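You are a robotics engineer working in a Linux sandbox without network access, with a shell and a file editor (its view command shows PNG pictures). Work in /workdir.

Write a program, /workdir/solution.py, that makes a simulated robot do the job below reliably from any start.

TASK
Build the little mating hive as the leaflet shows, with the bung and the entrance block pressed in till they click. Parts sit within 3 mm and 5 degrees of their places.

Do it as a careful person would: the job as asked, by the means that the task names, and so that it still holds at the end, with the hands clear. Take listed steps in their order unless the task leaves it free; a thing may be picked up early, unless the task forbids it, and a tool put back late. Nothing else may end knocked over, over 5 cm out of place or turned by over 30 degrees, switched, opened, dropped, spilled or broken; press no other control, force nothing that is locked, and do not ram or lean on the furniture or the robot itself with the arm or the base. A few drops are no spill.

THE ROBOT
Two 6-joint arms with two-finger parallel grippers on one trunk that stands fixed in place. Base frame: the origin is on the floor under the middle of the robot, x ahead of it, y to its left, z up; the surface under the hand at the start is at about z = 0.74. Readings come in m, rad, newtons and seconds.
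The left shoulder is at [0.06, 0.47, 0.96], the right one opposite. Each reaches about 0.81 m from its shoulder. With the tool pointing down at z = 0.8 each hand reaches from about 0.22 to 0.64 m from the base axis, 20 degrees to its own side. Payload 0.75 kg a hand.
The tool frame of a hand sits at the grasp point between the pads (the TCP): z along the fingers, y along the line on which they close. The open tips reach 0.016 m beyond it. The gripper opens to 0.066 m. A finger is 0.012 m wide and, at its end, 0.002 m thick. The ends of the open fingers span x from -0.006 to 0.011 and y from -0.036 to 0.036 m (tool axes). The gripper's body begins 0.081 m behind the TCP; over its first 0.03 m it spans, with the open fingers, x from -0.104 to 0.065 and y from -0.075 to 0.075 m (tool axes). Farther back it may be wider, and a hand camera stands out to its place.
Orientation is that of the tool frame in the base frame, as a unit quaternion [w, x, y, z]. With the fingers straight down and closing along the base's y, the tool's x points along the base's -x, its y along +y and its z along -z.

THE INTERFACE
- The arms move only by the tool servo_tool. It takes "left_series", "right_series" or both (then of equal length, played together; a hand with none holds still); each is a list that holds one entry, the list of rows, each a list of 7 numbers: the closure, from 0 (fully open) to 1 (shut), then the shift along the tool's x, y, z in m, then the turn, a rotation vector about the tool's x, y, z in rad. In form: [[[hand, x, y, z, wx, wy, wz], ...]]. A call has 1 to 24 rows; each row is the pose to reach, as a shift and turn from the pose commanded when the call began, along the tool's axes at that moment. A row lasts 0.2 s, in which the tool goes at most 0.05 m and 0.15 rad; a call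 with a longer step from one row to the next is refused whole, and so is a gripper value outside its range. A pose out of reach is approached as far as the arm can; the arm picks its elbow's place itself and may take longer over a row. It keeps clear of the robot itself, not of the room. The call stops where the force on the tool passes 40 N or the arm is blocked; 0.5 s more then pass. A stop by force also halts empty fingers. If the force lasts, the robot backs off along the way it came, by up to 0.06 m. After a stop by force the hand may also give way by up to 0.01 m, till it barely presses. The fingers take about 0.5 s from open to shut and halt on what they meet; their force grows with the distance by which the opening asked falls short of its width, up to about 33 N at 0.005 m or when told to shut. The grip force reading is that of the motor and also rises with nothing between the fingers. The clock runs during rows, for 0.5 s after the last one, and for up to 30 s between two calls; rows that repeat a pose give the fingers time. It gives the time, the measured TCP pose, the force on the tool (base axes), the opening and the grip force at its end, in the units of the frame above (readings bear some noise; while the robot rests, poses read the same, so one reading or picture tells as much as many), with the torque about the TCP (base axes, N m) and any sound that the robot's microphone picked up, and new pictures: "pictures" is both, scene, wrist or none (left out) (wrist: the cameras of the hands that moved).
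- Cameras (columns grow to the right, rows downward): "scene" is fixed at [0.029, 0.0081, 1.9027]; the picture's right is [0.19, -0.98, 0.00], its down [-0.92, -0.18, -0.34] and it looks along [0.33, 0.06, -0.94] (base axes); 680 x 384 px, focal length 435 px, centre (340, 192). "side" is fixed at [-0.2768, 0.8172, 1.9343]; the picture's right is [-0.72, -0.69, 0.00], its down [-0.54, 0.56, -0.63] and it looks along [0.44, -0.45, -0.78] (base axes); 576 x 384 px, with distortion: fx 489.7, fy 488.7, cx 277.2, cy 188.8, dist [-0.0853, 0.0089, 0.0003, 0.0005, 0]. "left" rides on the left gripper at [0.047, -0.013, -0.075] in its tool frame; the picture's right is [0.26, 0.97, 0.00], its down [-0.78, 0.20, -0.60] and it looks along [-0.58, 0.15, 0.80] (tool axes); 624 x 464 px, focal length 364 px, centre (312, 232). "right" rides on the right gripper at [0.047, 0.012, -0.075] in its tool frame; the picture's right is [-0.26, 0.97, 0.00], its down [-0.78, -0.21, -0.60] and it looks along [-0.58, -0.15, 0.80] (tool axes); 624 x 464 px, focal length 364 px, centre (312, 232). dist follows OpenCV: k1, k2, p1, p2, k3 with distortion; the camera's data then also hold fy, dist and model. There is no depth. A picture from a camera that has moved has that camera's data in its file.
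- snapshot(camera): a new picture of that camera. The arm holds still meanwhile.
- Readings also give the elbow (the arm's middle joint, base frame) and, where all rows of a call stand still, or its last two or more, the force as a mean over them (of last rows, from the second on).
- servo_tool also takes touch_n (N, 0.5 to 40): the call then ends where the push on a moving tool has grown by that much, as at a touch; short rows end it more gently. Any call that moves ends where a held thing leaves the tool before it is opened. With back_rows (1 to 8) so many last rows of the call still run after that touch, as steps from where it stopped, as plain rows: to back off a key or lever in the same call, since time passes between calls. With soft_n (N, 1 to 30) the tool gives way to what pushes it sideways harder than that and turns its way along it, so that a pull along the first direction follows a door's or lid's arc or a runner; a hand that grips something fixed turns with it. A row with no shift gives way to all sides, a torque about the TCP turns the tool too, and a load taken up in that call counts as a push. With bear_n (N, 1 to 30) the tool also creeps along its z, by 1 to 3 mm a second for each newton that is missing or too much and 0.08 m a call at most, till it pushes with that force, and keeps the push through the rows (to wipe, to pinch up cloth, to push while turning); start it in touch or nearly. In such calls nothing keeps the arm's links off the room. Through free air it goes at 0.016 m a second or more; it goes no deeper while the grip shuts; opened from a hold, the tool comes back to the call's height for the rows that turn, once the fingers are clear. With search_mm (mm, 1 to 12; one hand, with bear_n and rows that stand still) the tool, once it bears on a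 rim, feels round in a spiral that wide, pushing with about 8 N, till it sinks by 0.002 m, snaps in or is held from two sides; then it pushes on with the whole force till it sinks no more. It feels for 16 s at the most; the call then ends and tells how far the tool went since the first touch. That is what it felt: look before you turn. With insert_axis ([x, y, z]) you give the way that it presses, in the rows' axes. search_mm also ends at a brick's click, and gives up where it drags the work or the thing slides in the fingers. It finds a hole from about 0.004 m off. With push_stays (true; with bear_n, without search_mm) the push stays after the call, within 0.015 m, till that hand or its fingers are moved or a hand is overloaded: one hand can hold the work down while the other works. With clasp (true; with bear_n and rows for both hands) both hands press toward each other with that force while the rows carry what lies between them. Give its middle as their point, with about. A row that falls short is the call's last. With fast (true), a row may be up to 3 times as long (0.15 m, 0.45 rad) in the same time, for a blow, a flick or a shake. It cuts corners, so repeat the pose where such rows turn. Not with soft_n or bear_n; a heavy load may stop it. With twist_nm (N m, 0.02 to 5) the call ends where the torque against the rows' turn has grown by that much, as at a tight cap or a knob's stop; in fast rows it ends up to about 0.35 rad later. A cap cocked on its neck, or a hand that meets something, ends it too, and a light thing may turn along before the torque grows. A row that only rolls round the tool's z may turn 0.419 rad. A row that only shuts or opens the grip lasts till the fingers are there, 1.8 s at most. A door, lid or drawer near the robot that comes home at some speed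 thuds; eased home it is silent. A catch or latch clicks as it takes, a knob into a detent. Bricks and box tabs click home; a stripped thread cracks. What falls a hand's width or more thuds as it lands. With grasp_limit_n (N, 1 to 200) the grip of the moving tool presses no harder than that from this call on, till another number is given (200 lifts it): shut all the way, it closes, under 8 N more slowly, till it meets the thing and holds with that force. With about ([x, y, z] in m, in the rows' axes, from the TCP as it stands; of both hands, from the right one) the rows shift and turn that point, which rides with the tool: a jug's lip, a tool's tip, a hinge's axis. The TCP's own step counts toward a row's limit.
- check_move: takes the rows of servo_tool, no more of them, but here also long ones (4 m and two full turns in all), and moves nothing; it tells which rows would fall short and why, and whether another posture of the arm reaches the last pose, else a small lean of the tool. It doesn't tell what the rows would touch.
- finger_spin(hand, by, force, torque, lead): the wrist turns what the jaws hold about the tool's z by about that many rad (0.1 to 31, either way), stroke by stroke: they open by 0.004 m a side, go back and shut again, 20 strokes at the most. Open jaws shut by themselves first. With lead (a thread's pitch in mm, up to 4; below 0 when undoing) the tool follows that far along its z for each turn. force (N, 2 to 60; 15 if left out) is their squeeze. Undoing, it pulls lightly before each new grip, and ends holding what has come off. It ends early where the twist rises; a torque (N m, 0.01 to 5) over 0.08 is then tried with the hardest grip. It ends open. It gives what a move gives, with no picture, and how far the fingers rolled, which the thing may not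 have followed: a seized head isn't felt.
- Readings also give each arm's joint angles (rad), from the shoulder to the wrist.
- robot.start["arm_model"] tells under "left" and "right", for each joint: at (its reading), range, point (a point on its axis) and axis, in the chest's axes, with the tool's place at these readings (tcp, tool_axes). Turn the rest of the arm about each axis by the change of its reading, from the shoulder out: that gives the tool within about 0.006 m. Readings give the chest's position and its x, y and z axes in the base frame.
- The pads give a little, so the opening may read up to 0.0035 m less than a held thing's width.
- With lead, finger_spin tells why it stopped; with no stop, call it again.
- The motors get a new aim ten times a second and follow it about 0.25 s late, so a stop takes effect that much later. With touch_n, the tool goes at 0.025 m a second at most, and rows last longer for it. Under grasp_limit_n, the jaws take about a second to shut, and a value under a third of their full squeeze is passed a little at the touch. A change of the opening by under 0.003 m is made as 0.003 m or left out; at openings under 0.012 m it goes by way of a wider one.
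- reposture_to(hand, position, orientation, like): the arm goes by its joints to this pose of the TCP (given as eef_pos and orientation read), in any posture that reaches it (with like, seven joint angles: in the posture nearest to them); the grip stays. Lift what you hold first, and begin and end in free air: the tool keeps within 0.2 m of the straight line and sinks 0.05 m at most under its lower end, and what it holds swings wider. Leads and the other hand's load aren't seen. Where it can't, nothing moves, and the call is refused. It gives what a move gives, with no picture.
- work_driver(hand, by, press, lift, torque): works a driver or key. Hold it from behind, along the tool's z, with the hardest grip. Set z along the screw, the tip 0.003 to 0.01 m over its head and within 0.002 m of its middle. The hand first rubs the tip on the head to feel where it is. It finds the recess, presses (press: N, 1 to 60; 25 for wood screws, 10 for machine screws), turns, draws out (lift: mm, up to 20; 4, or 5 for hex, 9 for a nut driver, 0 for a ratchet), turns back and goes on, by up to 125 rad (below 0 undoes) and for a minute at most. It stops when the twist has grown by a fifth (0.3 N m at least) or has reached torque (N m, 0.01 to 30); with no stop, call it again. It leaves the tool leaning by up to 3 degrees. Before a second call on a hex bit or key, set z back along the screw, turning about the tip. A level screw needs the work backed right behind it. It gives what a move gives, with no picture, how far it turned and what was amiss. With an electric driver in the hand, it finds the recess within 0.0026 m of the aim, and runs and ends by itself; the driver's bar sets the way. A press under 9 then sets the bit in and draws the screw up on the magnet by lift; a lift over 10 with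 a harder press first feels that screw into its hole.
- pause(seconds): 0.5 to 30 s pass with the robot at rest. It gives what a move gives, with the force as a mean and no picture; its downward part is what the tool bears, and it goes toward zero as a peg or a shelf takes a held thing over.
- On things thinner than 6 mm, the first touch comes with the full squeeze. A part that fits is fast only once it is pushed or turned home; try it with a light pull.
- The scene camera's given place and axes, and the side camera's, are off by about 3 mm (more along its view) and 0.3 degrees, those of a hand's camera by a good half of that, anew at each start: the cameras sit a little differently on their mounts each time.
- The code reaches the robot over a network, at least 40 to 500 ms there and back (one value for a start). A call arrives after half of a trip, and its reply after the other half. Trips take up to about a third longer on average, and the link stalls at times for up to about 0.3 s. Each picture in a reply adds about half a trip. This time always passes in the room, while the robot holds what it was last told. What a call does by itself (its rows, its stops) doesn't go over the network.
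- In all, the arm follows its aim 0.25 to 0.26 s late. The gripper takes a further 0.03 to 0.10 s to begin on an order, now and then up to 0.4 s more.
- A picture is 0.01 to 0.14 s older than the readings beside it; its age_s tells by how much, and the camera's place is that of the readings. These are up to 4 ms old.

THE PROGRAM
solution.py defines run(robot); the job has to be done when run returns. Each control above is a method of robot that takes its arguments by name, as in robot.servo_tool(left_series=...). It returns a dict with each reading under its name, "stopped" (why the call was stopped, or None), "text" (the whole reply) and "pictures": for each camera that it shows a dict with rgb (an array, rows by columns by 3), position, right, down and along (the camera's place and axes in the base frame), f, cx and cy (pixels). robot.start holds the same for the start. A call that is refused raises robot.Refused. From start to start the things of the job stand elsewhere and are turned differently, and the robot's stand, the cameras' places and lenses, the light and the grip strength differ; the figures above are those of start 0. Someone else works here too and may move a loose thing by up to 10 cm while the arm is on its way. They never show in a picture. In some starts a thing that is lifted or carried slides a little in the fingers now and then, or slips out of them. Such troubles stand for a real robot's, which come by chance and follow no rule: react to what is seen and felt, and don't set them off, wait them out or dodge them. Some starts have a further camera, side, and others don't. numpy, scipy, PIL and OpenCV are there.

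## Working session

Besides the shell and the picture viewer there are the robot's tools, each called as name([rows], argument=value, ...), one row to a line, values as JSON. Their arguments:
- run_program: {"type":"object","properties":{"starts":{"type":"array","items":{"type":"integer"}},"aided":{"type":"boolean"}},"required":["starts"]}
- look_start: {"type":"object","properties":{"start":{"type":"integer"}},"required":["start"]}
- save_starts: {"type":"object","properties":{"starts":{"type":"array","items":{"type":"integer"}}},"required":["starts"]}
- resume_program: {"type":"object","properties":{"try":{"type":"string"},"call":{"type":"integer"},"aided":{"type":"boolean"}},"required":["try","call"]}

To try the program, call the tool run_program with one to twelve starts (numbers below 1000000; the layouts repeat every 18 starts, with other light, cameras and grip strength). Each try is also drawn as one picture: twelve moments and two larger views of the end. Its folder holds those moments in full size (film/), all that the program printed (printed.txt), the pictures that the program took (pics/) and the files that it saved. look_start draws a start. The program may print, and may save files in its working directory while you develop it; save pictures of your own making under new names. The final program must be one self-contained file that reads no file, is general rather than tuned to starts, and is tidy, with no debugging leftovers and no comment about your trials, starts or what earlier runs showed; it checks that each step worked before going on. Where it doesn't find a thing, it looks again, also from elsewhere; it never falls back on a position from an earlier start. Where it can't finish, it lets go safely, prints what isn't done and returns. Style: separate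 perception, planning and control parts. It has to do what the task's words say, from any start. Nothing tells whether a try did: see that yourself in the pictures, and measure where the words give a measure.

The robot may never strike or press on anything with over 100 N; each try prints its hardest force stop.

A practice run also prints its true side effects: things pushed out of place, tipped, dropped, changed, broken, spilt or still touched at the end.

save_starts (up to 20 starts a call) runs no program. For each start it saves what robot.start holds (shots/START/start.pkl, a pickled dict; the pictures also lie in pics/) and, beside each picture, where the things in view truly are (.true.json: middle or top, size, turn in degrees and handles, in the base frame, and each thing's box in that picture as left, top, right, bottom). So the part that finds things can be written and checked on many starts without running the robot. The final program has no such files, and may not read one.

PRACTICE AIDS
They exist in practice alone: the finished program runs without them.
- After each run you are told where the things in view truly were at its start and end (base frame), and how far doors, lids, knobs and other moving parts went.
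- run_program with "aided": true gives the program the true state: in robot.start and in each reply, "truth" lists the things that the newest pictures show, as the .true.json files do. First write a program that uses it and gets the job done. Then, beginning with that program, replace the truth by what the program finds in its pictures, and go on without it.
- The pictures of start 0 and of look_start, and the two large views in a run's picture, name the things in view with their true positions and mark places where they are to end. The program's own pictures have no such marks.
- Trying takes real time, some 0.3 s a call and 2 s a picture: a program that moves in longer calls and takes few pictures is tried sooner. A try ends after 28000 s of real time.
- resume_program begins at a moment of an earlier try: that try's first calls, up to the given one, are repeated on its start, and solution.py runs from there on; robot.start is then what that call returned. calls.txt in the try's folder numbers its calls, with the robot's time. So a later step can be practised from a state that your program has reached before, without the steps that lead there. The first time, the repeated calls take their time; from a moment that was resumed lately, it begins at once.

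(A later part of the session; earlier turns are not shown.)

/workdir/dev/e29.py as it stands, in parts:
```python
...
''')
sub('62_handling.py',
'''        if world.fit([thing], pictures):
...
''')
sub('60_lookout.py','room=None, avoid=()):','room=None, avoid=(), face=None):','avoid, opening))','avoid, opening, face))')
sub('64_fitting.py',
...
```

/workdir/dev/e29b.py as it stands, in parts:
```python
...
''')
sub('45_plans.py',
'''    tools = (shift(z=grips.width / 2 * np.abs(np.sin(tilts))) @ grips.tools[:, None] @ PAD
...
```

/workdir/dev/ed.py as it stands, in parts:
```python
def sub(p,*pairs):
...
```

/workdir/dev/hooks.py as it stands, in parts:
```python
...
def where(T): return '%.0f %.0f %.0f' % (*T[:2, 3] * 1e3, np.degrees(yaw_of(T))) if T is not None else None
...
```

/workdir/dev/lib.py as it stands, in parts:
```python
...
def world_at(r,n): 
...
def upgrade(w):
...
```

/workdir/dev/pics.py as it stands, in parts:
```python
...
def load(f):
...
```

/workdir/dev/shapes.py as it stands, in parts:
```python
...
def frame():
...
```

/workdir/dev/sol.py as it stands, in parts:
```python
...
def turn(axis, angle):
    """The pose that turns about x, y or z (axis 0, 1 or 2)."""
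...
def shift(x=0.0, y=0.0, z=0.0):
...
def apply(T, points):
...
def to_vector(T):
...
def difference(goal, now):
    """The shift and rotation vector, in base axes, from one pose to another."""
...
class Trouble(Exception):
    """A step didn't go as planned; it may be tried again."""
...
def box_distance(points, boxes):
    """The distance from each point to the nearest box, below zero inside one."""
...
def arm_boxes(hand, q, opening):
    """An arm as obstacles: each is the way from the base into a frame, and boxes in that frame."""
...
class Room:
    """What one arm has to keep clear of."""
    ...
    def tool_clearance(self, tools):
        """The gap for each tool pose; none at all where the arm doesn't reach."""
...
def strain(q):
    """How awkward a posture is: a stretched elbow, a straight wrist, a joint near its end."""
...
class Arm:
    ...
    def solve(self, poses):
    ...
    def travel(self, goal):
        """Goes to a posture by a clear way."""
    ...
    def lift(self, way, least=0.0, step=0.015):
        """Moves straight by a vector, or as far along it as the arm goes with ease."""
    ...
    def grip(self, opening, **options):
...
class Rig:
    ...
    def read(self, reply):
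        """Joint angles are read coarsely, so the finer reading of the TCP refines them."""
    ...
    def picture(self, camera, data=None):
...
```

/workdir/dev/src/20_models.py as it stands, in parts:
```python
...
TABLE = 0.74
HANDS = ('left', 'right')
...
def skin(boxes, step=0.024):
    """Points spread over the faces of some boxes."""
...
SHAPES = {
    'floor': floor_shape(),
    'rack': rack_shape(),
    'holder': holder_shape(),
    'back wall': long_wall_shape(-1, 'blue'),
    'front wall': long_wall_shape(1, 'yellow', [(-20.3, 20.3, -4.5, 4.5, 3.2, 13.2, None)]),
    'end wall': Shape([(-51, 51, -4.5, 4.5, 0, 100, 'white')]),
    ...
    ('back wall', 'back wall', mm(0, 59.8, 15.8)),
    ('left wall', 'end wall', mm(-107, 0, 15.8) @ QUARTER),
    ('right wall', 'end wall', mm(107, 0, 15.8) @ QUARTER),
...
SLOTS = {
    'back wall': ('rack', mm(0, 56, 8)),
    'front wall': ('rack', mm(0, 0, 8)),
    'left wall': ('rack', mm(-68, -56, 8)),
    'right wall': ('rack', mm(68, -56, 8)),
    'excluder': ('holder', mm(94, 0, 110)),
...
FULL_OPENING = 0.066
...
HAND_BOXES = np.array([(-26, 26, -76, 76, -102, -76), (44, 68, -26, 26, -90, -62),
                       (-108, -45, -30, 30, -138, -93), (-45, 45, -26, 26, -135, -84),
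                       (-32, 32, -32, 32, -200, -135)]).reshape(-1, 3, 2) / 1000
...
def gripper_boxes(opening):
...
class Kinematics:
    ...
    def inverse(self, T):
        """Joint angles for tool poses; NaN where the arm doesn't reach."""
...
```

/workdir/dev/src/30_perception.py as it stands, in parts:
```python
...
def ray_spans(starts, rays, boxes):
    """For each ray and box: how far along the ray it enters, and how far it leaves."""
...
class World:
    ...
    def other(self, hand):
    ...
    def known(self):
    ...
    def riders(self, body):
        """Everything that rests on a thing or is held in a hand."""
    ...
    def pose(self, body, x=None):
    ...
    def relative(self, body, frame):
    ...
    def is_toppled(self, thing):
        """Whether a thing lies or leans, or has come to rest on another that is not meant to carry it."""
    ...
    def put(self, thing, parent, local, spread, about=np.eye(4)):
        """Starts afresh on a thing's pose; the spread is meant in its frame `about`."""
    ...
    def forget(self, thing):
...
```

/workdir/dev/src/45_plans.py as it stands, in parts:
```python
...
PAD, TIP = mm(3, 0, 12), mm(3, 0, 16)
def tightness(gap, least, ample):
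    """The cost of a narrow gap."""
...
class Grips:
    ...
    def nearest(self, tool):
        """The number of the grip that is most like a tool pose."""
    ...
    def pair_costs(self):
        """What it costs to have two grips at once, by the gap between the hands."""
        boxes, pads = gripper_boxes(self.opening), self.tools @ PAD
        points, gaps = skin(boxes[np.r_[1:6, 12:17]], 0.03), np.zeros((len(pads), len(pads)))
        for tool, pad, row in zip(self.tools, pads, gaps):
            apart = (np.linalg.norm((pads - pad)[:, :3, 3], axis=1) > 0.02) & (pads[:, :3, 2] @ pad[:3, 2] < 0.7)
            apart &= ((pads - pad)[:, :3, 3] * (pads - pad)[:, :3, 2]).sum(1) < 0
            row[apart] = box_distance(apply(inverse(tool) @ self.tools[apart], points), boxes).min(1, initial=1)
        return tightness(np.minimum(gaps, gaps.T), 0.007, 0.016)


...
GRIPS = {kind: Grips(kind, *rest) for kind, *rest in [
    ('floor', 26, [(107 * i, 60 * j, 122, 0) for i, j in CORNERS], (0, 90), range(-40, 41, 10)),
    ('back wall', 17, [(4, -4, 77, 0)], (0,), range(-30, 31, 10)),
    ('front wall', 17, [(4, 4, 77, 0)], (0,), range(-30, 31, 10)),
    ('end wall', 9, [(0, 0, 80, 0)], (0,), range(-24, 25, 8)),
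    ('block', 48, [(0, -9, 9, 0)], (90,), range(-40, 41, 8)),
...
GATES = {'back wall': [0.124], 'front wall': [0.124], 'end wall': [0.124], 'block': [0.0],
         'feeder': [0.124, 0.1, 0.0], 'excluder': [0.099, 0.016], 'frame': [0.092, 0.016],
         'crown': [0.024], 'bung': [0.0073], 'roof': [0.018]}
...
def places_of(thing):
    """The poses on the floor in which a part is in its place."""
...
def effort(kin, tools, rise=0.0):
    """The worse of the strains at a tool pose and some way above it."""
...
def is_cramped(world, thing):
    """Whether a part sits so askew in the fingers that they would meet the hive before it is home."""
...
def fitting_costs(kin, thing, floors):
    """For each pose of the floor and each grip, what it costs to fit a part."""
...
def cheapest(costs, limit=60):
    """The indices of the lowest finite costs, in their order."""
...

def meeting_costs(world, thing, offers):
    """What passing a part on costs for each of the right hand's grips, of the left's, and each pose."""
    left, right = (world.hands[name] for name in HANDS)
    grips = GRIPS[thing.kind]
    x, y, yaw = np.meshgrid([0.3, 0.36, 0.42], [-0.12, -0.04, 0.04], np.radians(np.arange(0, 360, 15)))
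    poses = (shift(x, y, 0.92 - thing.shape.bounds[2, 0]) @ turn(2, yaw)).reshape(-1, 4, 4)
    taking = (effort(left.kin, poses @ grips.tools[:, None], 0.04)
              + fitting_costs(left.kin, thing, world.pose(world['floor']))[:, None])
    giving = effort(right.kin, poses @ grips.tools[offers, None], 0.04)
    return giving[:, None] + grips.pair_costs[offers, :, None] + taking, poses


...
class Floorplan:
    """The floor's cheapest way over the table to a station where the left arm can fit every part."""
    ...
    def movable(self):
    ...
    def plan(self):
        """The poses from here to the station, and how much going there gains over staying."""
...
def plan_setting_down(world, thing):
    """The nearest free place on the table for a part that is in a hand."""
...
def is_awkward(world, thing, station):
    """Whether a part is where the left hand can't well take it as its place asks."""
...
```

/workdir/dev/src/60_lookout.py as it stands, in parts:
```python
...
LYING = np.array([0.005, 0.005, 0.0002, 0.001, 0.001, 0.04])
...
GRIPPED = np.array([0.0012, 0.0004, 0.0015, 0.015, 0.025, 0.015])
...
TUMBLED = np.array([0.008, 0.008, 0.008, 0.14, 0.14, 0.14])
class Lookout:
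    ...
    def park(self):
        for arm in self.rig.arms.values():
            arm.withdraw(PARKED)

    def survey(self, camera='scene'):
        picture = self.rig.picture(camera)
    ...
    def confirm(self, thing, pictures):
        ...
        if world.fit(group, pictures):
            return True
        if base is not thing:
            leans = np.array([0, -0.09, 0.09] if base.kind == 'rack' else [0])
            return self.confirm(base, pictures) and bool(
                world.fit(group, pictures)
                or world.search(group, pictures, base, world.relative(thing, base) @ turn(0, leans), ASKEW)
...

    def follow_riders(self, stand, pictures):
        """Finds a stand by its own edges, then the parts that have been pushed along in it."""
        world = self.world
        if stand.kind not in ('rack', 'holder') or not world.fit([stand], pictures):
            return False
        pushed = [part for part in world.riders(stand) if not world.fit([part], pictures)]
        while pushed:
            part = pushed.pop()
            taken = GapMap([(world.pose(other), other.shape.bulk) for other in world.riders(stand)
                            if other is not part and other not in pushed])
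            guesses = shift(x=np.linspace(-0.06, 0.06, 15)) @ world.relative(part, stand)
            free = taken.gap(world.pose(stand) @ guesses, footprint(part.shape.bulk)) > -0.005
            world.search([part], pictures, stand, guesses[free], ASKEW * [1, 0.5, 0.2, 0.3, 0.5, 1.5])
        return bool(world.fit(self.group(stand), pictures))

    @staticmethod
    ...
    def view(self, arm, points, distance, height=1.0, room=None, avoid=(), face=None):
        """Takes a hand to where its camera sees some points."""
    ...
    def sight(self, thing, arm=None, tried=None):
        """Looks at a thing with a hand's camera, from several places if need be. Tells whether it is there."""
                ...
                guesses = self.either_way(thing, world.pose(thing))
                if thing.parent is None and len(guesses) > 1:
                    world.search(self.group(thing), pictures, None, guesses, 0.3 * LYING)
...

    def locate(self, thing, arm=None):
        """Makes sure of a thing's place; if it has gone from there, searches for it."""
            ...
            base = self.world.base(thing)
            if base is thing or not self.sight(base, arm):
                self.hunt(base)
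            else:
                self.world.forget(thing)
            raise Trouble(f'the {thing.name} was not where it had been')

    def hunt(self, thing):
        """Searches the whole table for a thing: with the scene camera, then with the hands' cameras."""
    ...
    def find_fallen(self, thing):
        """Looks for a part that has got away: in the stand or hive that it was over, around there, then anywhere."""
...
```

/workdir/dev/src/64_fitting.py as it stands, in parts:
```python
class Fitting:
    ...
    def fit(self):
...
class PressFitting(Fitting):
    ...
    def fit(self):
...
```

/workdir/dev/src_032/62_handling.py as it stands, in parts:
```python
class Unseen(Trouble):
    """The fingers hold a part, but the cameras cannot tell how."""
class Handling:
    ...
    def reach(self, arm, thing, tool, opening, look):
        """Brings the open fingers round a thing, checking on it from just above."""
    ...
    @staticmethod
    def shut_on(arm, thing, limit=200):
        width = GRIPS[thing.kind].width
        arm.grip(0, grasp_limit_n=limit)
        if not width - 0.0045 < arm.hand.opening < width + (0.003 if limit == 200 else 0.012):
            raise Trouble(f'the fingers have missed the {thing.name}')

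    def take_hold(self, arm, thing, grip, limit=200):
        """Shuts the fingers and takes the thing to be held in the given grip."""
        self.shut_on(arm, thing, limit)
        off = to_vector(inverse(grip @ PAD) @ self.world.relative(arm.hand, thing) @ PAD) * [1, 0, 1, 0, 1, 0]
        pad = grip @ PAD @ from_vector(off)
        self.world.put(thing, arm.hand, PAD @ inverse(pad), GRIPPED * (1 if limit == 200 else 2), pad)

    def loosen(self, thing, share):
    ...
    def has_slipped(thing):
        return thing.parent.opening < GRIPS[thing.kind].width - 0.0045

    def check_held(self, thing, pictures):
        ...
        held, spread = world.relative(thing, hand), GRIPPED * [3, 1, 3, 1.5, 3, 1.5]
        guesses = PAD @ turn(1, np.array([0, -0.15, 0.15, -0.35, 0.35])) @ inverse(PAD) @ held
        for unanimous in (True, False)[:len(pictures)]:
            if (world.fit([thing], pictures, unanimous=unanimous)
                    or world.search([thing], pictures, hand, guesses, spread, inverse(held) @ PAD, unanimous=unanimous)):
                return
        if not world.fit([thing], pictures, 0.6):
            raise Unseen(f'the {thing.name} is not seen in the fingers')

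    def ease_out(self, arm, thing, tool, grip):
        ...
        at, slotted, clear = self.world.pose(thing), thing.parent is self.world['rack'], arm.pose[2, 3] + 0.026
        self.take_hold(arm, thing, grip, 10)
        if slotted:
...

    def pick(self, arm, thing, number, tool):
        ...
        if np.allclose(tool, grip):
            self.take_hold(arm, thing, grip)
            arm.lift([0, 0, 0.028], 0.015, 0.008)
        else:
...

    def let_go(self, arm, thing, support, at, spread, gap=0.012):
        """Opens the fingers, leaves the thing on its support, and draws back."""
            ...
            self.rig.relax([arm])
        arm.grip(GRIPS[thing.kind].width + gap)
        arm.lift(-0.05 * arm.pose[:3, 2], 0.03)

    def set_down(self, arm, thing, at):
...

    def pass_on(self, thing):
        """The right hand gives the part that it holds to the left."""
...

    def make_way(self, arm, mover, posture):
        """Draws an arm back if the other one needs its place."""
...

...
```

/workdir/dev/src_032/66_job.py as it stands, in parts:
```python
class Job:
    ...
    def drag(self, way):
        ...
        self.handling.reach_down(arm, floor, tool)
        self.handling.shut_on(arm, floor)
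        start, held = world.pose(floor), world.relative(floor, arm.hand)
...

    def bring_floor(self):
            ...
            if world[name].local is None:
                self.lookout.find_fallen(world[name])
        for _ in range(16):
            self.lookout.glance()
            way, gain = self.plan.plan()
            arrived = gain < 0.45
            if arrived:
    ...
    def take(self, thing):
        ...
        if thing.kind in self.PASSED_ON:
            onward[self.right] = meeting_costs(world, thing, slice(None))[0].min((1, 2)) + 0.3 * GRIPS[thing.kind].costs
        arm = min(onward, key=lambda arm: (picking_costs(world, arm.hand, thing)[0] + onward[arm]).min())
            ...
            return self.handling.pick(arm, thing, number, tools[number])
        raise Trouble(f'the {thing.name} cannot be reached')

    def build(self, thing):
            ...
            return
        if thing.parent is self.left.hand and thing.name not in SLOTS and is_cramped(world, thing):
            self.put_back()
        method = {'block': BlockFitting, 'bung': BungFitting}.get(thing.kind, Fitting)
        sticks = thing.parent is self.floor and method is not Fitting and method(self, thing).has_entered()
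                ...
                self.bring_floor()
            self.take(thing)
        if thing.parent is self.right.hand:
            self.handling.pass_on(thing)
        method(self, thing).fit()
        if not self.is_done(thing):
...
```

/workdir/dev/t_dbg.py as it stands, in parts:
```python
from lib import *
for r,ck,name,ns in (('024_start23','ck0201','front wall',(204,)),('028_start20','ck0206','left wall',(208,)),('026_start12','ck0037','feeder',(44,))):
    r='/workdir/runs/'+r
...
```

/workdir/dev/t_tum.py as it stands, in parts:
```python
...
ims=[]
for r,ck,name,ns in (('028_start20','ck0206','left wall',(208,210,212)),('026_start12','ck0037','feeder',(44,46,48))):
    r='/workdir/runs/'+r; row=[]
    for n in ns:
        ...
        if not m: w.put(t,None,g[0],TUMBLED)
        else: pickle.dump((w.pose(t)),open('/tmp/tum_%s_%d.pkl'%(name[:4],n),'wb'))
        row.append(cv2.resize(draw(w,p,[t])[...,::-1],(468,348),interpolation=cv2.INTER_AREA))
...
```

```bash
cd /workdir/dev; sed -n 1,215p src/64_fitting.py; grep -n "GRIPS\[\|has_slipped\|let_go\|shut_on\|take_hold" src/64_fitting.py | sed -n 1,30p
```

```text
class Fitting:
    """Lowers the part that the left hand holds into its place, while the right hand's camera watches."""

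    SIDEWAYS = np.array([0, 0, 0, 0.7, -0.7, 0, 1.3, -1.3]) / 1000

    def __init__(self, job, thing):
        self.world, self.rig, self.lookout, self.handling = job.world, job.rig, job.lookout, job.handling
        self.arm, self.helper, self.floor = job.left, job.right, job.floor
        self.thing, self.gates = thing, GATES[thing.kind]
        places = places_of(thing)
        tools = self.world.pose(self.floor) @ places @ self.world.relative(self.arm.hand, thing)
        self.seat = places[effort(self.arm.kin, tools, self.gates[0] + 0.02).argmin()]
        self.foot, self.aside = shift(z=thing.shape.bounds[2, 0]), np.eye(4)

    @property
    def place(self):
        """Where on the floor the part is to go."""
        return self.seat

    def tool(self, rise=0.0, out=0.0):
        """The tool's pose that has the part this far above its place, and in front of it."""
        return (self.world.pose(self.floor) @ shift(0, -out, rise) @ self.place @ self.aside
                @ self.world.relative(self.arm.hand, self.thing))

    def offset(self):
        """The part's foot against its place: shifts and turns in the part's axes."""
        return to_vector(inverse(self.place @ self.foot) @ self.world.relative(self.thing, self.floor) @ self.foot)

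    def drops(self):
        """How much lower than in its middle the part's foot is at its +x end and at its +y side."""
        return self.offset()[[4, 3]] * [1, -1] * self.thing.shape.bounds[:2, 1]

    def height(self):
        """How far the highest corner of the part's foot is above its place."""
        return self.offset()[2] + np.abs(self.drops()).sum()

    def hover(self):
        """The tool's pose from which the fitting begins."""
        return self.tool(self.gates[0] + 0.03)

    def approach(self, tool):
        """Brings the left hand to a pose over the hive, and posts the right hand's camera clear of its way down."""
        self.handling.make_way(self.helper, self.arm, self.arm.solve(tool))
        self.arm.travel(self.arm.solve(tool))
        floor, room = self.world.pose(self.floor), Room(self.world, self.helper.hand, opening=FULL_OPENING)
        room.add_arm(self.arm.hand, self.arm.solve(shift(z=-self.gates[0] - 0.03) @ tool), FULL_OPENING)
        room.add(self.thing, floor @ self.place)
        outline = self.thing.shape.corners * [1.15, 1.15, 0] + np.tile([[0, 0, -0.02], [0, 0, 0.025]], (4, 1))
        points = apply(floor @ shift(z=self.gates[0]) @ self.place @ self.foot, outline)
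        face = (floor @ self.place)[:3, 1] if self.thing.kind.endswith('wall') else None
        self.lookout.view(self.helper, points, 0.24, 0.7, room, self.thing.watched_from, face)
        self.thing.watched_from.append(self.helper.q)

    def look(self, cameras=HANDS):
        pictures = [self.rig.picture(name) for name in cameras]
        before = self.world.pose(self.floor)
        if not self.lookout.confirm(self.floor, pictures):
            raise Trouble('the hive is not seen')
        if np.linalg.norm((self.world.pose(self.floor) - before)[:3, 3]) > 0.03:
            raise Trouble('the hive has moved')
        self.handling.check_held(self.thing, pictures)

    def touched(self):
        """Allows for what a touch may have done to the part in the fingers and to the hive."""
        self.handling.loosen(self.thing, 0.7)
        self.world.doubt(self.floor, NUDGED)

    def bring_over(self):
        self.approach(self.hover())
        self.handling.loosen(self.thing, 0.5)
        self.look()

    def line_up(self, rise):
        """Brings the part to a height over its place; if it is seen to stay higher, lifts it and comes again."""
        for _ in range(3):
            self.arm.straight(self.tool(rise), 0.008)
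            self.look()
            if self.height() < rise + 0.008:
                return
            self.arm.lift([0, 0, 0.015], step=0.008)
        raise Trouble(f'the {self.thing.name} catches on something')

    def offer(self, gate, depth):
        """Lines the part up over a rim and lowers it gently."""
        arm = self.arm
        self.line_up(gate + 0.008)
        point = self.world.relative(self.thing, arm.hand) @ self.foot
        for rise in (0.006, 0.0045, 0.003):
            arm.settle(self.tool(gate + rise), 0.0004, point, 2)
        self.lower(gate - depth)

    def lower(self, rise):
        self.arm.straight(self.tool(rise), 0.003, free=False)
        self.touched()
        self.look()

    def is_past(self, gate, misses):
        """Whether the part is seen to be past a rim and to go on down, or to be home if the rim is a low one."""
        if gate > 0.03:
            if self.height() > gate - 0.002 or np.linalg.norm(self.offset()[3:5]) > 0.027:
                return False
            self.lower(gate - 0.02)
            return self.height() < gate - 0.012
        accepted = 1.6 if gate else min(0.45 + 0.07 * misses, 0.85)
        return self.height() < 0.0035 and misfit(self.thing, self.world.relative(self.thing, self.floor)) < accepted

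    def pass_gate(self, gate):
        """Offers the part to a rim. If it keeps missing, aims toward its lower end and swings the other aside."""
        half, downhill, self.aside = self.thing.shape.bounds[:2, 1], np.zeros(2), np.eye(4)
        for misses, sideways in enumerate(self.SIDEWAYS):
            if misses > 1 and gate:
                low = np.sign(self.drops()) * (np.abs(self.drops()) > 0.001)
                downhill = 0.6 * downhill + 0.0007 * low
                across = np.eye(2)[half.argmin()] * sideways / (2 if low.any() else 1)
                self.aside = shift(*downhill + across) @ turn(2, np.linalg.det([across, low]) / half.max())
            self.offer(gate, 0.008 if gate > 0.03 else gate + 0.003)
            if self.is_past(gate, misses):
                return
        raise Trouble(f'the {self.thing.name} does not go in')

    def turn_back(self):
        """Has the grooves hold a wall that has swung in the fingers, while the hand turns back about the pads."""
        world, hand, thing = self.world, self.arm.hand, self.thing
        self.arm.straight(self.tool(0.07), 0.008, free=False)
        held = world.relative(thing, hand)
        swings = np.array([to_vector(held @ tool)[3:] for tool in GRIPS[thing.kind].tools])
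        swing = swings[(crowding_costs(thing.name) + np.linalg.norm(swings, axis=1) ** 2).argmin(), 1]
        held = PAD @ turn(1, -swing) @ inverse(PAD) @ held
        world.put(thing, hand, held, GRIPPED, inverse(held) @ PAD)
        self.arm.straight(self.tool(0.06), 0.004, free=False)

    def insert(self):
        for gate in self.gates:
            self.pass_gate(gate)
        if self.gates[-1] > 0.03:
            if is_cramped(self.world, self.thing):
                self.turn_back()
            self.arm.straight(self.tool(-0.004), 0.008, free=False)
            if self.offset()[2] > 0.004:
                raise Trouble(f'the {self.thing.name} sticks on its way down')

    def release(self):
        """Lets go, and sees where the part and its loose neighbours have come to rest."""
        world, loose = self.world, self.world['feeder']
        self.handling.let_go(self.arm, self.thing, self.floor, self.place, SEATED, 0.007)
        world.doubt(self.floor, 3 * NUDGED)
        if loose.parent is self.floor and self.thing.kind in ('feeder', 'excluder'):
            world.doubt(loose, 3 * NUDGED)
        if not self.lookout.confirm(self.thing, [self.rig.picture(name) for name in HANDS]):
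            self.lookout.locate(self.thing, self.arm)

    def fit(self):
        self.bring_over()
        self.insert()
        self.release()


class PressFitting(Fitting):
    """A push fit: the part is started in its hole and then pressed till it clicks.

    WAY is the push's direction on the floor; FACE is where shut fingertips can push on the part.
    """

    WAY = FACE = None

    def backing(self, force):
        """The aims of the arms that take up the push."""
        return {}

    def hears_click(self):
        return 'snap' in self.rig.heard or 'click' in self.rig.heard

    def press(self, goal, point):
        """Has a point on the tool push ever harder, with the tool kept straight."""
        arm, axes, trim = self.arm, self.world.pose(self.floor)[:3, :3], np.zeros(6)
        with contextlib.suppress(Stopped):
            for force in range(3, 34, 3):
                if self.hears_click() or force > 15 and np.linalg.norm(arm.hand.force) > 37:
                    break
                trimmed = goal @ point @ from_vector(trim) @ inverse(point)
                push = axes @ (force * np.array(self.WAY) - [0, 0, 3])
                self.rig.play({arm: [arm.pushing(trimmed, push, point)] * 3, **self.backing(force)})
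                trim[3:] += 0.8 * arm.error(goal)[3:] @ (goal @ point)[:3, :3]
        with contextlib.suppress(Stopped):
            self.rig.relax([arm, *self.backing(0)])
        self.thing.clicked = self.hears_click()
        self.world.doubt(self.floor, 2 * NUDGED)

    def insert(self):
        for _ in range(2):
            self.start_in()
            self.press(self.tool(), self.world.relative(self.thing, self.arm.hand) @ self.thing.shape.middle)
            if self.thing.clicked:
                return
            self.handling.loosen(self.thing, 2)
            self.look()

    def push_home(self):
        """Presses with the shut fingertips on a part that sticks in its hole."""
        world, arm, thing = self.world, self.arm, self.thing
        grip = GRIPS[thing.kind].tools[fitting_costs(arm.kin, thing, world.pose(self.floor)).argmin()]
        tools = places_of(thing) @ self.FACE @ pose(grip[:3, :3]) @ inverse(TIP)
        chosen = tools[effort(arm.kin, world.pose(self.floor) @ tools, 0.03).argmin()]

        def tool(out):
            ahead = (world.relative(thing, self.floor) - PLACES[thing.name])[:3, 3]
            return world.pose(self.floor) @ shift(*ahead - out * np.round(self.WAY)) @ chosen

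        arm.prepare(0)
        self.approach(tool(0.03))
        if not self.lookout.confirm(thing, [self.rig.picture('left')]):
            raise Trouble(f'the {thing.name} is not seen')
        arm.straight(tool(0.008), 0.008)
        arm.settle(tool(0.004), 0.001, TIP, 2)
        arm.straight(tool(0), 0.004, free=False)
126:        swings = np.array([to_vector(held @ tool)[3:] for tool in GRIPS[thing.kind].tools])
145:        self.handling.let_go(self.arm, self.thing, self.floor, self.place, SEATED, 0.007)
201:        grip = GRIPS[thing.kind].tools[fitting_costs(arm.kin, thing, world.pose(self.floor)).argmin()]
225:            self.handling.let_go(self.arm, thing, self.floor, at, SEATED, 0.007)
```

```bash
cd /workdir/dev; cat > src/47_rescue.py <<'E'
# Where the pads bear, in the tool frame.
PAD_POINTS = np.array([(x, 0, z) for x in (-2, 3, 8) for z in (6, 10, 14)]) / 1000


def pinch(shape, tools, reach):
    """For tool poses on a shape: its width between the pads, how far along y its middle is, and the pads' share on it."""
    enter, leave = ray_spans(apply(tools, PAD_POINTS), tools[..., None, :3, 1], shape.body)
    hit = (enter < leave) & (enter < reach) & (leave > -reach)
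    near, far = np.where(hit, enter, reach).min(-1), np.where(hit, leave, -reach).max(-1)
    low, high = near.min(-1), far.max(-1)
    share = np.minimum((near < low[..., None] + 0.001).mean(-1), (far > high[..., None] - 0.001).mean(-1))
    return high - low, (high + low) / 2, share


def slid_guesses(shape, tool, width):
    """The poses in the hand to which a part may have slid and swung from a grip, if the fingers now hold some width."""
    slides, swings = np.meshgrid([0, -0.01, -0.018, 0.01], [0, -0.35, 0.35, -0.7, 0.7, -1.05, 1.05, -1.4, 1.4])
    tools = tool @ shift(z=slides.ravel()) @ PAD @ turn(1, swings.ravel()) @ inverse(PAD)
    widths, middles, _ = pinch(shape, tools, 0.03)
    return inverse(tools @ shift(y=middles))[np.abs(widths - width - 0.001) < 0.004]


class AnyGrips:
    """All the ways to hold a kind of part, the usual ones first.

    For each: the tool's pose, the width held, where along the fingers the part begins, and a cost.
    """

    def __init__(self, kind):
        self.shape, self.usual = SHAPES[kind], GRIPS[kind]
        tools = np.concatenate([self._around(box, axis) for box in self.shape.body for axis in range(3)
                                if np.ptp(box[axis]) < 0.05 and np.ptp(box, axis=1).max() > 0.02])
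        widths, middles, shares = pinch(self.shape, tools, 0.03)
        tools = tools @ shift(y=middles)
        keep = (widths > 0.002) & (widths < 0.052) & (shares > 0.2) & (self._edges(tools) > -0.012)
        keep[keep] = [box_distance(apply(tool, skin(gripper_boxes(width + 0.01), 0.012)), self.shape.body).min() > 0.001
                      for tool, width in zip(tools[keep], widths[keep])]
        levers = np.linalg.norm((inverse(self.shape.middle) @ tools @ PAD)[:, :3, 3], axis=1)
        self.tools = np.r_[self.usual.tools, tools[keep]]
        self.widths = np.r_[np.full(len(self.usual.tools), self.usual.width), widths[keep]]
        self.costs = np.r_[self.usual.costs, (1.5 * (1 - shares) + (levers / 0.07) ** 2)[keep]]
        self.edges = self._edges(self.tools)

    @staticmethod
    def _around(box, axis):
        """Tool poses that close on a box along an axis, from all sides and to two depths."""
        size = np.ptp(box, axis=1)
        inset = np.where(np.arange(3) == axis, size / 2, np.minimum(size / 2, 0.011))
        pads = np.unique(skin((box + np.outer(inset, [1, -1]))[None], 0.04).round(5), axis=0)
        heading, flip, back = (a.ravel() for a in np.meshgrid(np.arange(16) * np.pi / 8, [0, np.pi], [0, -0.004]))
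        return (shift(*pads.T)[:, None] @ pose(np.roll(np.eye(3), axis - 1, 0)) @ turn(1, heading)
                @ turn(2, flip) @ shift(z=back) @ inverse(PAD)).reshape(-1, 4, 4)

    def _edges(self, tools):
        enter, leave = ray_spans(apply(tools, [PAD[:3, 3] * [1, 1, 0]])[:, 0], tools[:, :3, 2], self.shape.body)
        return np.where(enter < leave, enter, PAD[2, 3]).min(1)

    @functools.cached_property
    def pair_costs(self):
        return pair_costs(self.tools, self.usual.tools, self.usual.opening)


any_grips = functools.cache(AnyGrips)


def lets_stand(thing, tools):
    """For tool poses in a part's frame: whether a hand that holds it so can stand it on the table."""
    lowest = apply(tools, skin(HAND_BOXES, 0.2))[..., 2].min(-1) - thing.shape.bounds[2, 0]
    return (tools[..., 2, 2] < -0.35) & (lowest > 0.012)


def is_usual_grip(world, thing):
    """Whether a part sits in a hand much as in one of its usual grips."""
    grips, held = GRIPS[thing.kind], world.relative(thing.parent, thing)
    off = difference(held @ PAD, grips.tools[grips.nearest(held)] @ PAD)
    return np.linalg.norm(off[:3]) < 0.012 and np.linalg.norm(off[3:]) < 0.6


def is_well_held(world, thing):
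    """Whether the left hand holds a part so that it can be fitted."""
    left, floor = world.hands['left'], world.pose(world['floor'])
    if thing.parent is not left or not is_usual_grip(world, thing):
        return False
    cost = effort(left.kin, floor @ places_of(thing) @ world.relative(left, thing), GATES[thing.kind][0] + 0.02)
    has_room = thing.name in SLOTS or not is_cramped(world, thing)
    return has_room and cost.min() < fitting_costs(left.kin, thing, floor).min() + 6


def holding_costs(world, hand, thing):
    """For each of any grips, what it costs to have a hand hold a part so and to get on from there."""
    grips, left = any_grips(thing.kind), world.hands['left']
    fitting = np.minimum(fitting_costs(left.kin, thing, world.pose(world['floor'])), 50)
    fitting -= fitting.min()
    if hand is left:
        onward = np.minimum(np.r_[fitting, np.full(len(grips.tools) - len(fitting), np.inf)], 7 + grips.costs)
    else:
        onward = grips.costs + np.minimum(3 + (grips.pair_costs + fitting).min(1), 10)
    stands = lets_stand(thing, grips.tools) & (thing.name in Floorplan.MOVABLE)
    return np.where(stands, np.minimum(onward, 2 + grips.costs + grips.tools[:, 2, 2]), onward)


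def plan_meeting(world, thing):
    """How a part can change hands: its pose there, and the number of the other hand's grip among any grips."""
    giver, taker, grips = thing.parent, world.other(thing.parent), any_grips(thing.kind)
    held, random = world.relative(giver, thing), np.random.default_rng(0)
    anyhow = pose(Rotation.from_quat(random.normal(size=(3000, 4))).as_matrix(),
                  random.uniform((0.3, -0.12, 0.98), (0.46, 0.12, 1.08), (3000, 3))) @ inverse(thing.shape.middle)
    poses = np.r_[meeting_poses(thing), anyhow]
    giving = effort(giver.kin, poses @ held, 0.04) + 1.5 * (poses[:, 2, 2] < 1)
    poses, giving = poses[giving < 8], giving[giving < 8]
    taking = holding_costs(world, taker, thing) + pair_costs(held[None], grips.tools, grips.usual.opening, 0.005)[0]
    some = np.argsort(taking)[:100]
    costs = taking[some, None] + giving + effort(taker.kin, poses @ grips.tools[some, None], 0.04)
    for k, i in cheapest(costs, 300):
        room = Room(world, taker, [thing], grips.usual.opening, other_arm=False)
        room.obstacles += arm_boxes(giver, giver.kin.inverse(poses[i] @ held), giver.opening)[:2]
        way_in = poses[i] @ grips.tools[some[k]] @ shift(z=np.array([0, -0.05]))
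        if min(Room(world, giver, other_arm=False).tool_clearance(poses[i] @ held), *room.tool_clearance(way_in)) > 0.025:
            return poses[i], some[k]
    raise Trouble(f'no place to pass the {thing.name} on')


def slanted_tools(grips, slant, at):
    """The tool poses and openings for grips that are come at on a slant, with one finger close to the part's edge.

    A finger that gets under the part starts wide open, so that it scoops the edge up.
    """
    side, depths = np.sign(slant), TIP[2, 3] - grips.edges
    needed = grips.widths / np.cos(slant) + depths * abs(np.tan(slant)) + 0.012
    needed[side * (at @ grips.tools)[:, 2, 1] < -0.6] = FULL_OPENING
    openings = np.minimum(np.ceil(needed / 0.011) * 0.011, FULL_OPENING)
    tools = (grips.tools @ shift(y=side * grips.widths / 2, z=grips.edges) @ turn(0, -slant)
             @ shift(y=-side * (openings / 2 - 0.004), z=-grips.edges))
    return tools, openings


def plan_rescue(world, thing, hands):
    """The best way to get hold of a part however it lies.

    Returns the hand, the grip's number among any grips, the tool's pose in the part's frame, and the opening.
    """
    grips, at, plans = any_grips(thing.kind), world.pose(thing), []
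    for hand, slant in itertools.product(hands, np.radians([0, -12, 12, -22, 22, -32, 32, -42, 42])):
        tools, openings = slanted_tools(grips, slant, at)
        costs = (holding_costs(world, hand, thing) + effort(hand.kin, at @ tools, 0.03) + (slant / 0.35) ** 2
                 + world.random.uniform(0, 0.4, len(tools)))
        costs[apply(at @ tools, skin(HAND_BOXES, 0.2))[..., 2].min(-1) < TABLE + 0.004] = np.inf
        for opening in np.unique(openings[costs < 25]):
            room = Room(world, hand, world.known(), opening, other_arm=False)
            room.obstacles += [(inverse(world.pose(other)), other.shape.body) for other in world.known()]
            some = np.nonzero((openings == opening) & (costs < 25))[0]
            gaps = [room.tool_clearance(at @ tools[some] @ shift(z=-back)) - 0.2 * back for back in (0, 0.02, 0.045)]
            total = costs[some] + 2 * tightness(np.min(gaps, axis=0), -0.001, 0.004)
            plans += [(total[k], hand, some[k], tools[some[k]], opening) for k, in cheapest(total, 1)]
    if not plans:
        raise Trouble(f'the {thing.name} lies where the fingers cannot get round it')
    return min(plans, key=lambda plan: plan[0])[1:]


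E
python3 - <<'E'
from ed import sub
sub('45_plans.py','''        """What it costs to have two grips at once, by the gap between the hands."""
        boxes, pads = gripper_boxes(self.opening), self.tools @ PAD
        points, gaps = skin(boxes[np.r_[1:6, 12:17]], 0.03), np.zeros((len(pads), len(pads)))
        for tool, pad, row in zip(self.tools, pads, gaps):
            apart = (np.linalg.norm((pads - pad)[:, :3, 3], axis=1) > 0.02) & (pads[:, :3, 2] @ pad[:3, 2] < 0.7)
            apart &= ((pads - pad)[:, :3, 3] * (pads - pad)[:, :3, 2]).sum(1) < 0
            row[apart] = box_distance(apply(inverse(tool) @ self.tools[apart], points), boxes).min(1, initial=1)
        return tightness(np.minimum(gaps, gaps.T), 0.007, 0.016)
''','''        return pair_costs(self.tools, self.tools, self.opening)


def pair_costs(tools, others, opening, least=0.007):
    """What it costs to have two grips on a part at once, by the gap between the hands."""
    boxes, pads = gripper_boxes(opening), others @ PAD
    points, gaps = skin(boxes[np.r_[1:6, 12:17]], 0.03), np.zeros((len(tools), len(others)))
    for tool, pad, row in zip(tools, tools @ PAD, gaps):
        apart = (np.linalg.norm((pads - pad)[:, :3, 3], axis=1) > 0.02) & (pads[:, :3, 2] @ pad[:3, 2] < 0.7)
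        apart &= ((pads - pad)[:, :3, 3] * (pads - pad)[:, :3, 2]).sum(1) < 0
        between = inverse(tool) @ others[apart]
        row[apart] = box_distance(apply(np.array([between, inverse(between)]), points), boxes).min((0, 2), initial=1)
    return tightness(gaps, least, 0.016)
''','''def meeting_costs(world, thing, offers):
    """What passing a part on costs for each of the right hand's grips, of the left's, and each pose."""
    left, right = (world.hands[name] for name in HANDS)
    grips = GRIPS[thing.kind]
    x, y, yaw = np.meshgrid([0.3, 0.36, 0.42], [-0.12, -0.04, 0.04], np.radians(np.arange(0, 360, 15)))
    poses = (shift(x, y, 0.92 - thing.shape.bounds[2, 0]) @ turn(2, yaw)).reshape(-1, 4, 4)
    taking = (effort(left.kin, poses @ grips.tools[:, None], 0.04)
              + fitting_costs(left.kin, thing, world.pose(world['floor']))[:, None])
    giving = effort(right.kin, poses @ grips.tools[offers, None], 0.04)
    return giving[:, None] + grips.pair_costs[offers, :, None] + taking, poses
''','''def meeting_poses(thing):
    """The upright poses between the arms in which a part may change hands."""
    x, y, yaw = np.meshgrid([0.3, 0.36, 0.42], [-0.12, -0.04, 0.04], np.radians(np.arange(0, 360, 15)))
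    return (shift(x, y, 0.92 - thing.shape.bounds[2, 0]) @ turn(2, yaw)).reshape(-1, 4, 4)


def passing_costs(world, thing):
    """For each of the right hand's grips, what it costs to pass a part on to the left and to fit it."""
    left, right = (world.hands[name] for name in HANDS)
    grips = GRIPS[thing.kind]
    tools = meeting_poses(thing) @ grips.tools[:, None]
    taking = effort(left.kin, tools, 0.04) + fitting_costs(left.kin, thing, world.pose(world['floor']))[:, None]
    return (effort(right.kin, tools, 0.04)[:, None] + grips.pair_costs[..., None] + taking).min((1, 2))
''')
sub('60_lookout.py','''            return True
        if base is not thing:
''','''            return True
        if base is thing and world.is_toppled(thing):
            return bool(world.search(group, pictures, None, [world.pose(thing)], 0.5 * TUMBLED, thing.shape.middle))
        if base is not thing:
''','''            if base is thing or not self.sight(base, arm):
                self.hunt(base)
            else:
                self.world.forget(thing)
''','''            if self.world.is_toppled(thing) or base is not thing and self.sight(base, arm):
                self.world.forget(thing)
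            else:
                self.hunt(base)
''','''                if thing.parent is None and len(guesses) > 1:''','''                if thing.parent is None and len(guesses) > 1 and not world.is_toppled(thing):''')
sub('62_handling.py','''    def shut_on(arm, thing, limit=200):
        width = GRIPS[thing.kind].width
        arm.grip(0, grasp_limit_n=limit)
        if not width - 0.0045 < arm.hand.opening < width + (0.003 if limit == 200 else 0.012):
            raise Trouble(f'the fingers have missed the {thing.name}')

    def take_hold(self, arm, thing, grip, limit=200):
        """Shuts the fingers and takes the thing to be held in the given grip."""
        self.shut_on(arm, thing, limit)
''','''    def shut_on(arm, thing, width, askew=False, limit=200):
        arm.grip(0, grasp_limit_n=limit)
        if not width - 0.0045 < arm.hand.opening < width + (0.012 if askew else 0.003):
            raise Trouble(f'the fingers have missed the {thing.name}')
        thing.grip_width = width

    def take_hold(self, arm, thing, grip, width, askew=False, limit=200):
        """Shuts the fingers and takes the thing to be held in the given grip."""
        self.shut_on(arm, thing, width, askew, limit)
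''','GRIPPED * (1 if limit == 200 else 2), pad)','GRIPPED * (2 if askew else 1), pad)',
'''        return thing.parent.opening < GRIPS[thing.kind].width - 0.0045
''','''        return thing.parent.opening < 0.0015
''','''        guesses = PAD @ turn(1, np.array([0, -0.15, 0.15, -0.35, 0.35])) @ inverse(PAD) @ held
        for unanimous in (True, False)[:len(pictures)]:
            if (world.fit([thing], pictures, unanimous=unanimous)
                    or world.search([thing], pictures, hand, guesses, spread, inverse(held) @ PAD, unanimous=unanimous)):
                return
        if not world.fit([thing], pictures, 0.6):
            raise Unseen(f'the {thing.name} is not seen in the fingers')
''','''        swung = PAD @ turn(1, np.array([0, -0.15, 0.15, -0.35, 0.35])) @ inverse(PAD) @ held
        slid = slid_guesses(thing.shape, inverse(held), hand.opening)
        has_stayed = hand.opening > thing.grip_width - 0.0045

        def search(guesses, unanimous):
            return world.search([thing], pictures, hand, guesses, spread, inverse(held) @ PAD, unanimous=unanimous)

        for unanimous in (True, False)[:len(pictures)] * has_stayed:
            if world.fit([thing], pictures, unanimous=unanimous) or search(swung, unanimous):
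                return
        if search(slid, True):
            thing.grip_width = hand.opening + 0.001
        elif not (has_stayed and world.fit([thing], pictures, 0.6)):
            raise Unseen(f'the {thing.name} is not seen in the fingers')
''','''        self.take_hold(arm, thing, grip, 10)''','''        self.take_hold(arm, thing, grip, GRIPS[thing.kind].width, askew=True, limit=10)''',
'''            self.take_hold(arm, thing, grip)
''','''            self.take_hold(arm, thing, grip, GRIPS[thing.kind].width)
''','''    def let_go(''','''    def scoop_up(self, arm, thing, number, tool, opening):
        """Lifts a part that lies anyhow, in the one of any grips that has this number."""
        grips, name = any_grips(thing.kind), arm.hand.name
        self.reach(arm, thing, tool, opening, lambda: self.world.fit([thing], [self.rig.picture(name)]))
        self.take_hold(arm, thing, grips.tools[number], grips.widths[number], askew=True)
        arm.lift([0, 0, 0.03], 0.015, 0.005)
        arm.lift([0, 0, 0.09], step=0.01)
        self.loosen(thing, 2)
        self.check_held(thing, [self.rig.picture(name)])

    def let_go(''','arm.grip(GRIPS[thing.kind].width + gap)','arm.grip(thing.grip_width + gap)')
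s=open('src/62_handling.py').read()
a=s.index('    def pass_on('); b=s.index('    def make_way(')
s=s[:a]+'''    def hold_out(self, giver, taker, thing):
        """Takes a part to where the other hand can get at it, and returns the number of that hand's grip."""
        at, number = plan_meeting(self.world, thing)
        posture = giver.solve(at @ self.world.relative(giver.hand, thing))
        self.make_way(taker, giver, posture)
        giver.travel(posture)
        self.loosen(thing, 0.5)
        return number

    def pass_on(self, thing):
        """One hand gives the part that it holds to the other, which first has a good look at an unusual grip."""
        def look():
            self.check_held(thing, [self.rig.picture(name) for name in HANDS])

        world, grips = self.world, any_grips(thing.kind)
        taker, giver = sorted(self.rig.arms.values(), key=lambda arm: arm.hand is thing.parent)
        if not is_usual_grip(world, thing):
            self.hold_out(giver, taker, thing)
            at, thinnest = world.pose(thing), np.ptp(thing.shape.bounds, axis=1).argmin()
            self.lookout.view(taker, apply(at, thing.shape.corners), 0.26, 0.7, face=at[:3, thinnest])
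            self.loosen(thing, 2)
            look()
        number, given = self.hold_out(giver, taker, thing), thing.grip_width
        self.reach(taker, thing, grips.tools[number], grips.widths[number] + 0.014, look)
        self.take_hold(taker, thing, grips.tools[number], grips.widths[number])
        self.loosen(thing, 1)
        giver.grip(given + 0.024)
        giver.lift(-0.06 * giver.pose[:3, 2], 0.03)

'''+s[b:]
open('src/62_handling.py','w').write(s)
sub('64_fitting.py','''        self.handling.loosen(self.thing, 0.5)
        self.look()
''','''        self.handling.loosen(self.thing, 0.5)
        self.look()
        if not is_well_held(self.world, self.thing):
            raise Trouble(f'the {self.thing.name} has shifted in the fingers')
''')
sub('66_job.py','''        for arm in self.rig.arms.values():
            for thing in self.world.riders(arm.hand):
                self.handling.set_down(arm, thing, plan_setting_down(self.world, thing))
''','''        world = self.world
        for thing in [thing for hand in world.hands.values() for thing in world.riders(hand)]:
            for _ in range(2):
                if not lets_stand(thing, world.relative(thing.parent, thing)):
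                    self.handling.pass_on(thing)
            self.handling.set_down(self.rig.arms[thing.parent.name], thing, plan_setting_down(world, thing))

    def rescue(self, thing):
        """Takes up a part that none of the usual grips gets at, with whichever hand can."""
        arm = self.rig.arms[plan_rescue(self.world, thing, self.world.hands.values())[0].name]
        self.lookout.locate(thing, arm)
        self.handling.scoop_up(arm, thing, *plan_rescue(self.world, thing, [arm.hand])[1:])
''','self.handling.shut_on(arm, floor)',"self.handling.shut_on(arm, floor, GRIPS['floor'].width)",
'''                self.lookout.find_fallen(world[name])
''','''                self.lookout.find_fallen(world[name])
            if world[name].parent is None and world.is_toppled(world[name]):
                self.rescue(world[name])
                self.put_back()
''','''        for _ in range(3):
            if thing.parent is None and thing.kind not in self.PASSED_ON and is_awkward(world, thing, station):
''','''        if world.is_toppled(thing):
            return self.rescue(thing)
        for _ in range(3):
            if thing in self.plan.movable() and is_awkward(world, thing, station):
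''','meeting_costs(world, thing, slice(None))[0].min((1, 2))','passing_costs(world, thing)',
'''        raise Trouble(f'the {thing.name} cannot be reached')
''','''        self.rescue(thing)

    def fetch(self, thing):
        """Gets a part into the left hand, held as its place asks."""
        for _ in range(7):
            if is_well_held(self.world, thing):
                return
            if not isinstance(thing.parent, Hand):
                self.take(thing)
            elif thing.name in self.plan.MOVABLE and lets_stand(thing, self.world.relative(thing.parent, thing)):
                self.put_back()
            else:
                self.handling.pass_on(thing)
        raise Trouble(f'the left hand gets no good hold of the {thing.name}')
''','''        if thing.parent is self.left.hand and thing.name not in SLOTS and is_cramped(world, thing):
            self.put_back()
''','','''            self.take(thing)
        if thing.parent is self.right.hand:
            self.handling.pass_on(thing)
''','''        if not sticks:
            self.fetch(thing)
''')
E
sed -n 215,350p src/64_fitting.py | grep -n "bring_over\|def fit\|def \|parent"; cat build.sh mk.sh
```

```text
8:    def stand_down(self):
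11:        if thing.parent is self.arm.hand and (thing.clicked or self.has_entered()):
16:    def fit(self):
19:            if self.thing.parent is self.arm.hand:
20:                self.bring_over()
32:    def look(self, cameras=HANDS):
37:    def place(self):
40:    def has_entered(self):
44:    def start_in(self):
61:    def place(self):
64:    def set_brace(self):
72:        def brace(out):
84:    def backing(self, force):
88:    def look(self, cameras=('left',)):
91:    def hover(self):
94:    def approach(self, tool):
99:    def has_entered(self):
103:    def slide_in(self, sideways):
117:    def start_in(self):
125:    def draw_out(self):
129:    def stand_down(self):
133:        if self.thing.parent is self.arm.hand:
#!/bin/bash
# usage: dev/build.sh [extra dev files...]  -> solution.py ; dev/sol.py is always the bare program
cd /workdir; cat dev/src/*.py > dev/sol.py; cat dev/sol.py "$@" > solution.py
#!/bin/bash
# usage: dev/mk.sh [runs/X/ckNNNN.pkl [STOP name]]  -> solution.py with hooks
cd /workdir; dev/build.sh dev/hooks.py
if [ -n "$1" ]; then echo "RESUME = '$(base64 -w0 $1)'" >> solution.py; fi
if [ -n "$2" ]; then echo "STOP = '$2'" >> solution.py; fi
python -m py_compile solution.py
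```

```bash
cd /workdir/dev; ./build.sh; cat > t_res.py <<'E'
from lib import *
import time,copy
np.set_printoptions(suppress=True,precision=0,linewidth=200)
if 'g' in sys.argv:
  for k in GRIPS:
    if k=='floor': continue
    t=time.time(); g=any_grips(k); t1=time.time(); pc=g.pair_costs
    print(k,len(g.tools),np.unique((g.widths*1e3).round()),'pairable %d'%np.isfinite(pc.min(1)).sum(),'%.1fs %.1fs'%(t1-t,time.time()-t1),flush=True)
def desc(g,n): p=g.tools[n]@PAD; return 'no %d pad %s z %s y %s w %.0f cost %.1f'%(n,p[:3,3]*1e3,p[:3,2]*100,p[:3,1]*100,g.widths[n]*1e3,g.costs[n])
for r,ck,name,n in (('024_start23','ck0201','front wall',206),('028_start20','ck0206','left wall',212),('028_start20','ck0206','left wall',210),('026_start12','ck0037','feeder',44)):
    r='/workdir/runs/'+r; w=upgrade(world_at(r,ck)); t=w[name]; g=any_grips(t.kind)
    w.put(t,None,pickle.load(open('/tmp/tum_%s_%d.pkl'%(name[:4],n),'rb')),LYING); t0=time.time()
    try: hand,no,tool,op=plan_rescue(w,t,w.hands.values())
    except Trouble as e: print(name,e); continue
    T=w.pose(t)@tool
    print(name,hand.name,desc(g,no),'slant %.0f'%np.degrees(to_vector(inverse(g.tools[no])@tool)[3]),'open %.0f'%(op*1e3),'at',T[:3,3]*1e3,'z',T[:3,2]*100,'y',T[:3,1]*100,'strain %.1f'%strain(hand.kin.inverse(T)),'%.0fs'%(time.time()-t0),flush=True)
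    for k in range(4):
        w.put(t,hand,inverse(g.tools[no]),GRIPPED)
        if is_well_held(w,t): print('  well held'); break
        if name in Floorplan.MOVABLE and lets_stand(t,g.tools[no]): print('  stands at',plan_setting_down(w,t)[:3,3]*1e3); break
        t0=time.time(); at,no=plan_meeting(w,t); giver=hand; hand=w.other(hand)
        print('  ->',hand.name,desc(g,no),'at',(at@t.shape.middle)[:3,3]*1e3,'up',at[2,:3]*100,'strain %.1f %.1f'%(strain(giver.kin.inverse(at@w.relative(giver,t))),strain(hand.kin.inverse(at@g.tools[no]))),'%.1fs'%(time.time()-t0),flush=True)
E
time python3 t_res.py g
```

```text
back wall 330 [ 9. 17. 18.] pairable 247 1.4s 3.1s
front wall 330 [ 9. 17. 18.] pairable 247 1.4s 2.7s
end wall 238 [9.] pairable 172 0.4s 1.9s
block 558 [ 8. 16. 25. 39. 48.] pairable 8 1.0s 0.2s
feeder 300 [ 6. 34. 37. 40.] pairable 172 0.6s 1.6s
excluder 428 [ 4. 12.] pairable 390 0.6s 25.5s
frame 618 [ 3.  7. 14. 16.] pairable 574 1.0s 40.6s
crown 600 [ 8. 17. 22.] pairable 500 1.2s 4.9s
bung 564 [22. 28. 32.] pairable 0 0.7s 0.0s
roof 600 [20. 22. 29.] pairable 506 1.0s 44.9s
front wall left no 329 pad [14. 12. 81.] z [ 38. -92.   0.] y [  -0.   -0. -100.] w 18 cost 1.4 slant 0 open 33 at [575. 347. 792.] z [ -3. -38. -92.] y [100.  -9.  -0.] strain 0.0 1s
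  -> right no 208 pad [87.  0. 50.] z [-92.   0. -38.] y [   0. -100.   -0.] w 9 cost 1.5 at [303.  42. 970.] up [  0.   0. 100.] strain 0.1 0.0 0.5s
  -> left no 2 pad [ 4.  4. 77.] z [ 34.   0. -94.] y [  0. 100.   0.] w 17 cost 0.1 at [303.  42. 970.] up [  0.   0. 100.] strain 0.0 0.0 0.4s
  well held
left wall left no 73 pad [-44.   0.  87.] z [92.  0. 38.] y [  0. 100.   0.] w 9 cost 0.8 slant -32 open 66 at [488. 541. 789.] z [ 50. -72. -47.] y [-13.  47. -87.] strain 0.0 1s
  -> right no 182 pad [40.  0. 50.] z [-71.   0. -71.] y [  0. 100.   0.] w 9 cost 0.3 at [360.  40. 970.] up [  0.   0. 100.] strain 0.5 0.0 0.3s
  -> left no 2 pad [ 0.  0. 80.] z [ 28.   0. -96.] y [  0. 100.   0.] w 9 cost 0.1 at [300.  40. 970.] up [  0.   0. 100.] strain 0.0 0.0 0.3s
  well held
left wall left no 31 pad [-38.   0.   7.] z [-38.   0.  92.] y [  0. 100.   0.] w 9 cost 0.8 slant -32 open 66 at [489. 538. 791.] z [ 51. -67. -53.] y [-14.  54. -83.] strain 0.0 0s
  -> right no 182 pad [40.  0. 50.] z [-71.   0. -71.] y [  0. 100.   0.] w 9 cost 0.3 at [ 362.  -51. 1006.] up [ 81.  57. -15.] strain 0.0 0.0 0.3s
  -> left no 2 pad [ 0.  0. 80.] z [ 28.   0. -96.] y [  0. 100.   0.] w 9 cost 0.1 at [300.  40. 970.] up [  0.   0. 100.] strain 0.0 0.0 0.2s
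  well held
feeder right no 228 pad [ 0. 33. 69.] z [  0.  38. -92.] y [-100.   -0.   -0.] w 40 cost 0.3 slant 32 open 66 at [360. -28. 782.] z [-57.  28. -77.] y [-76.  16.  63.] strain 0.7 1s
  stands at [260. -20. 740.]
real	2m21.467s
user	2m13.716s
sys	0m7.706s
```

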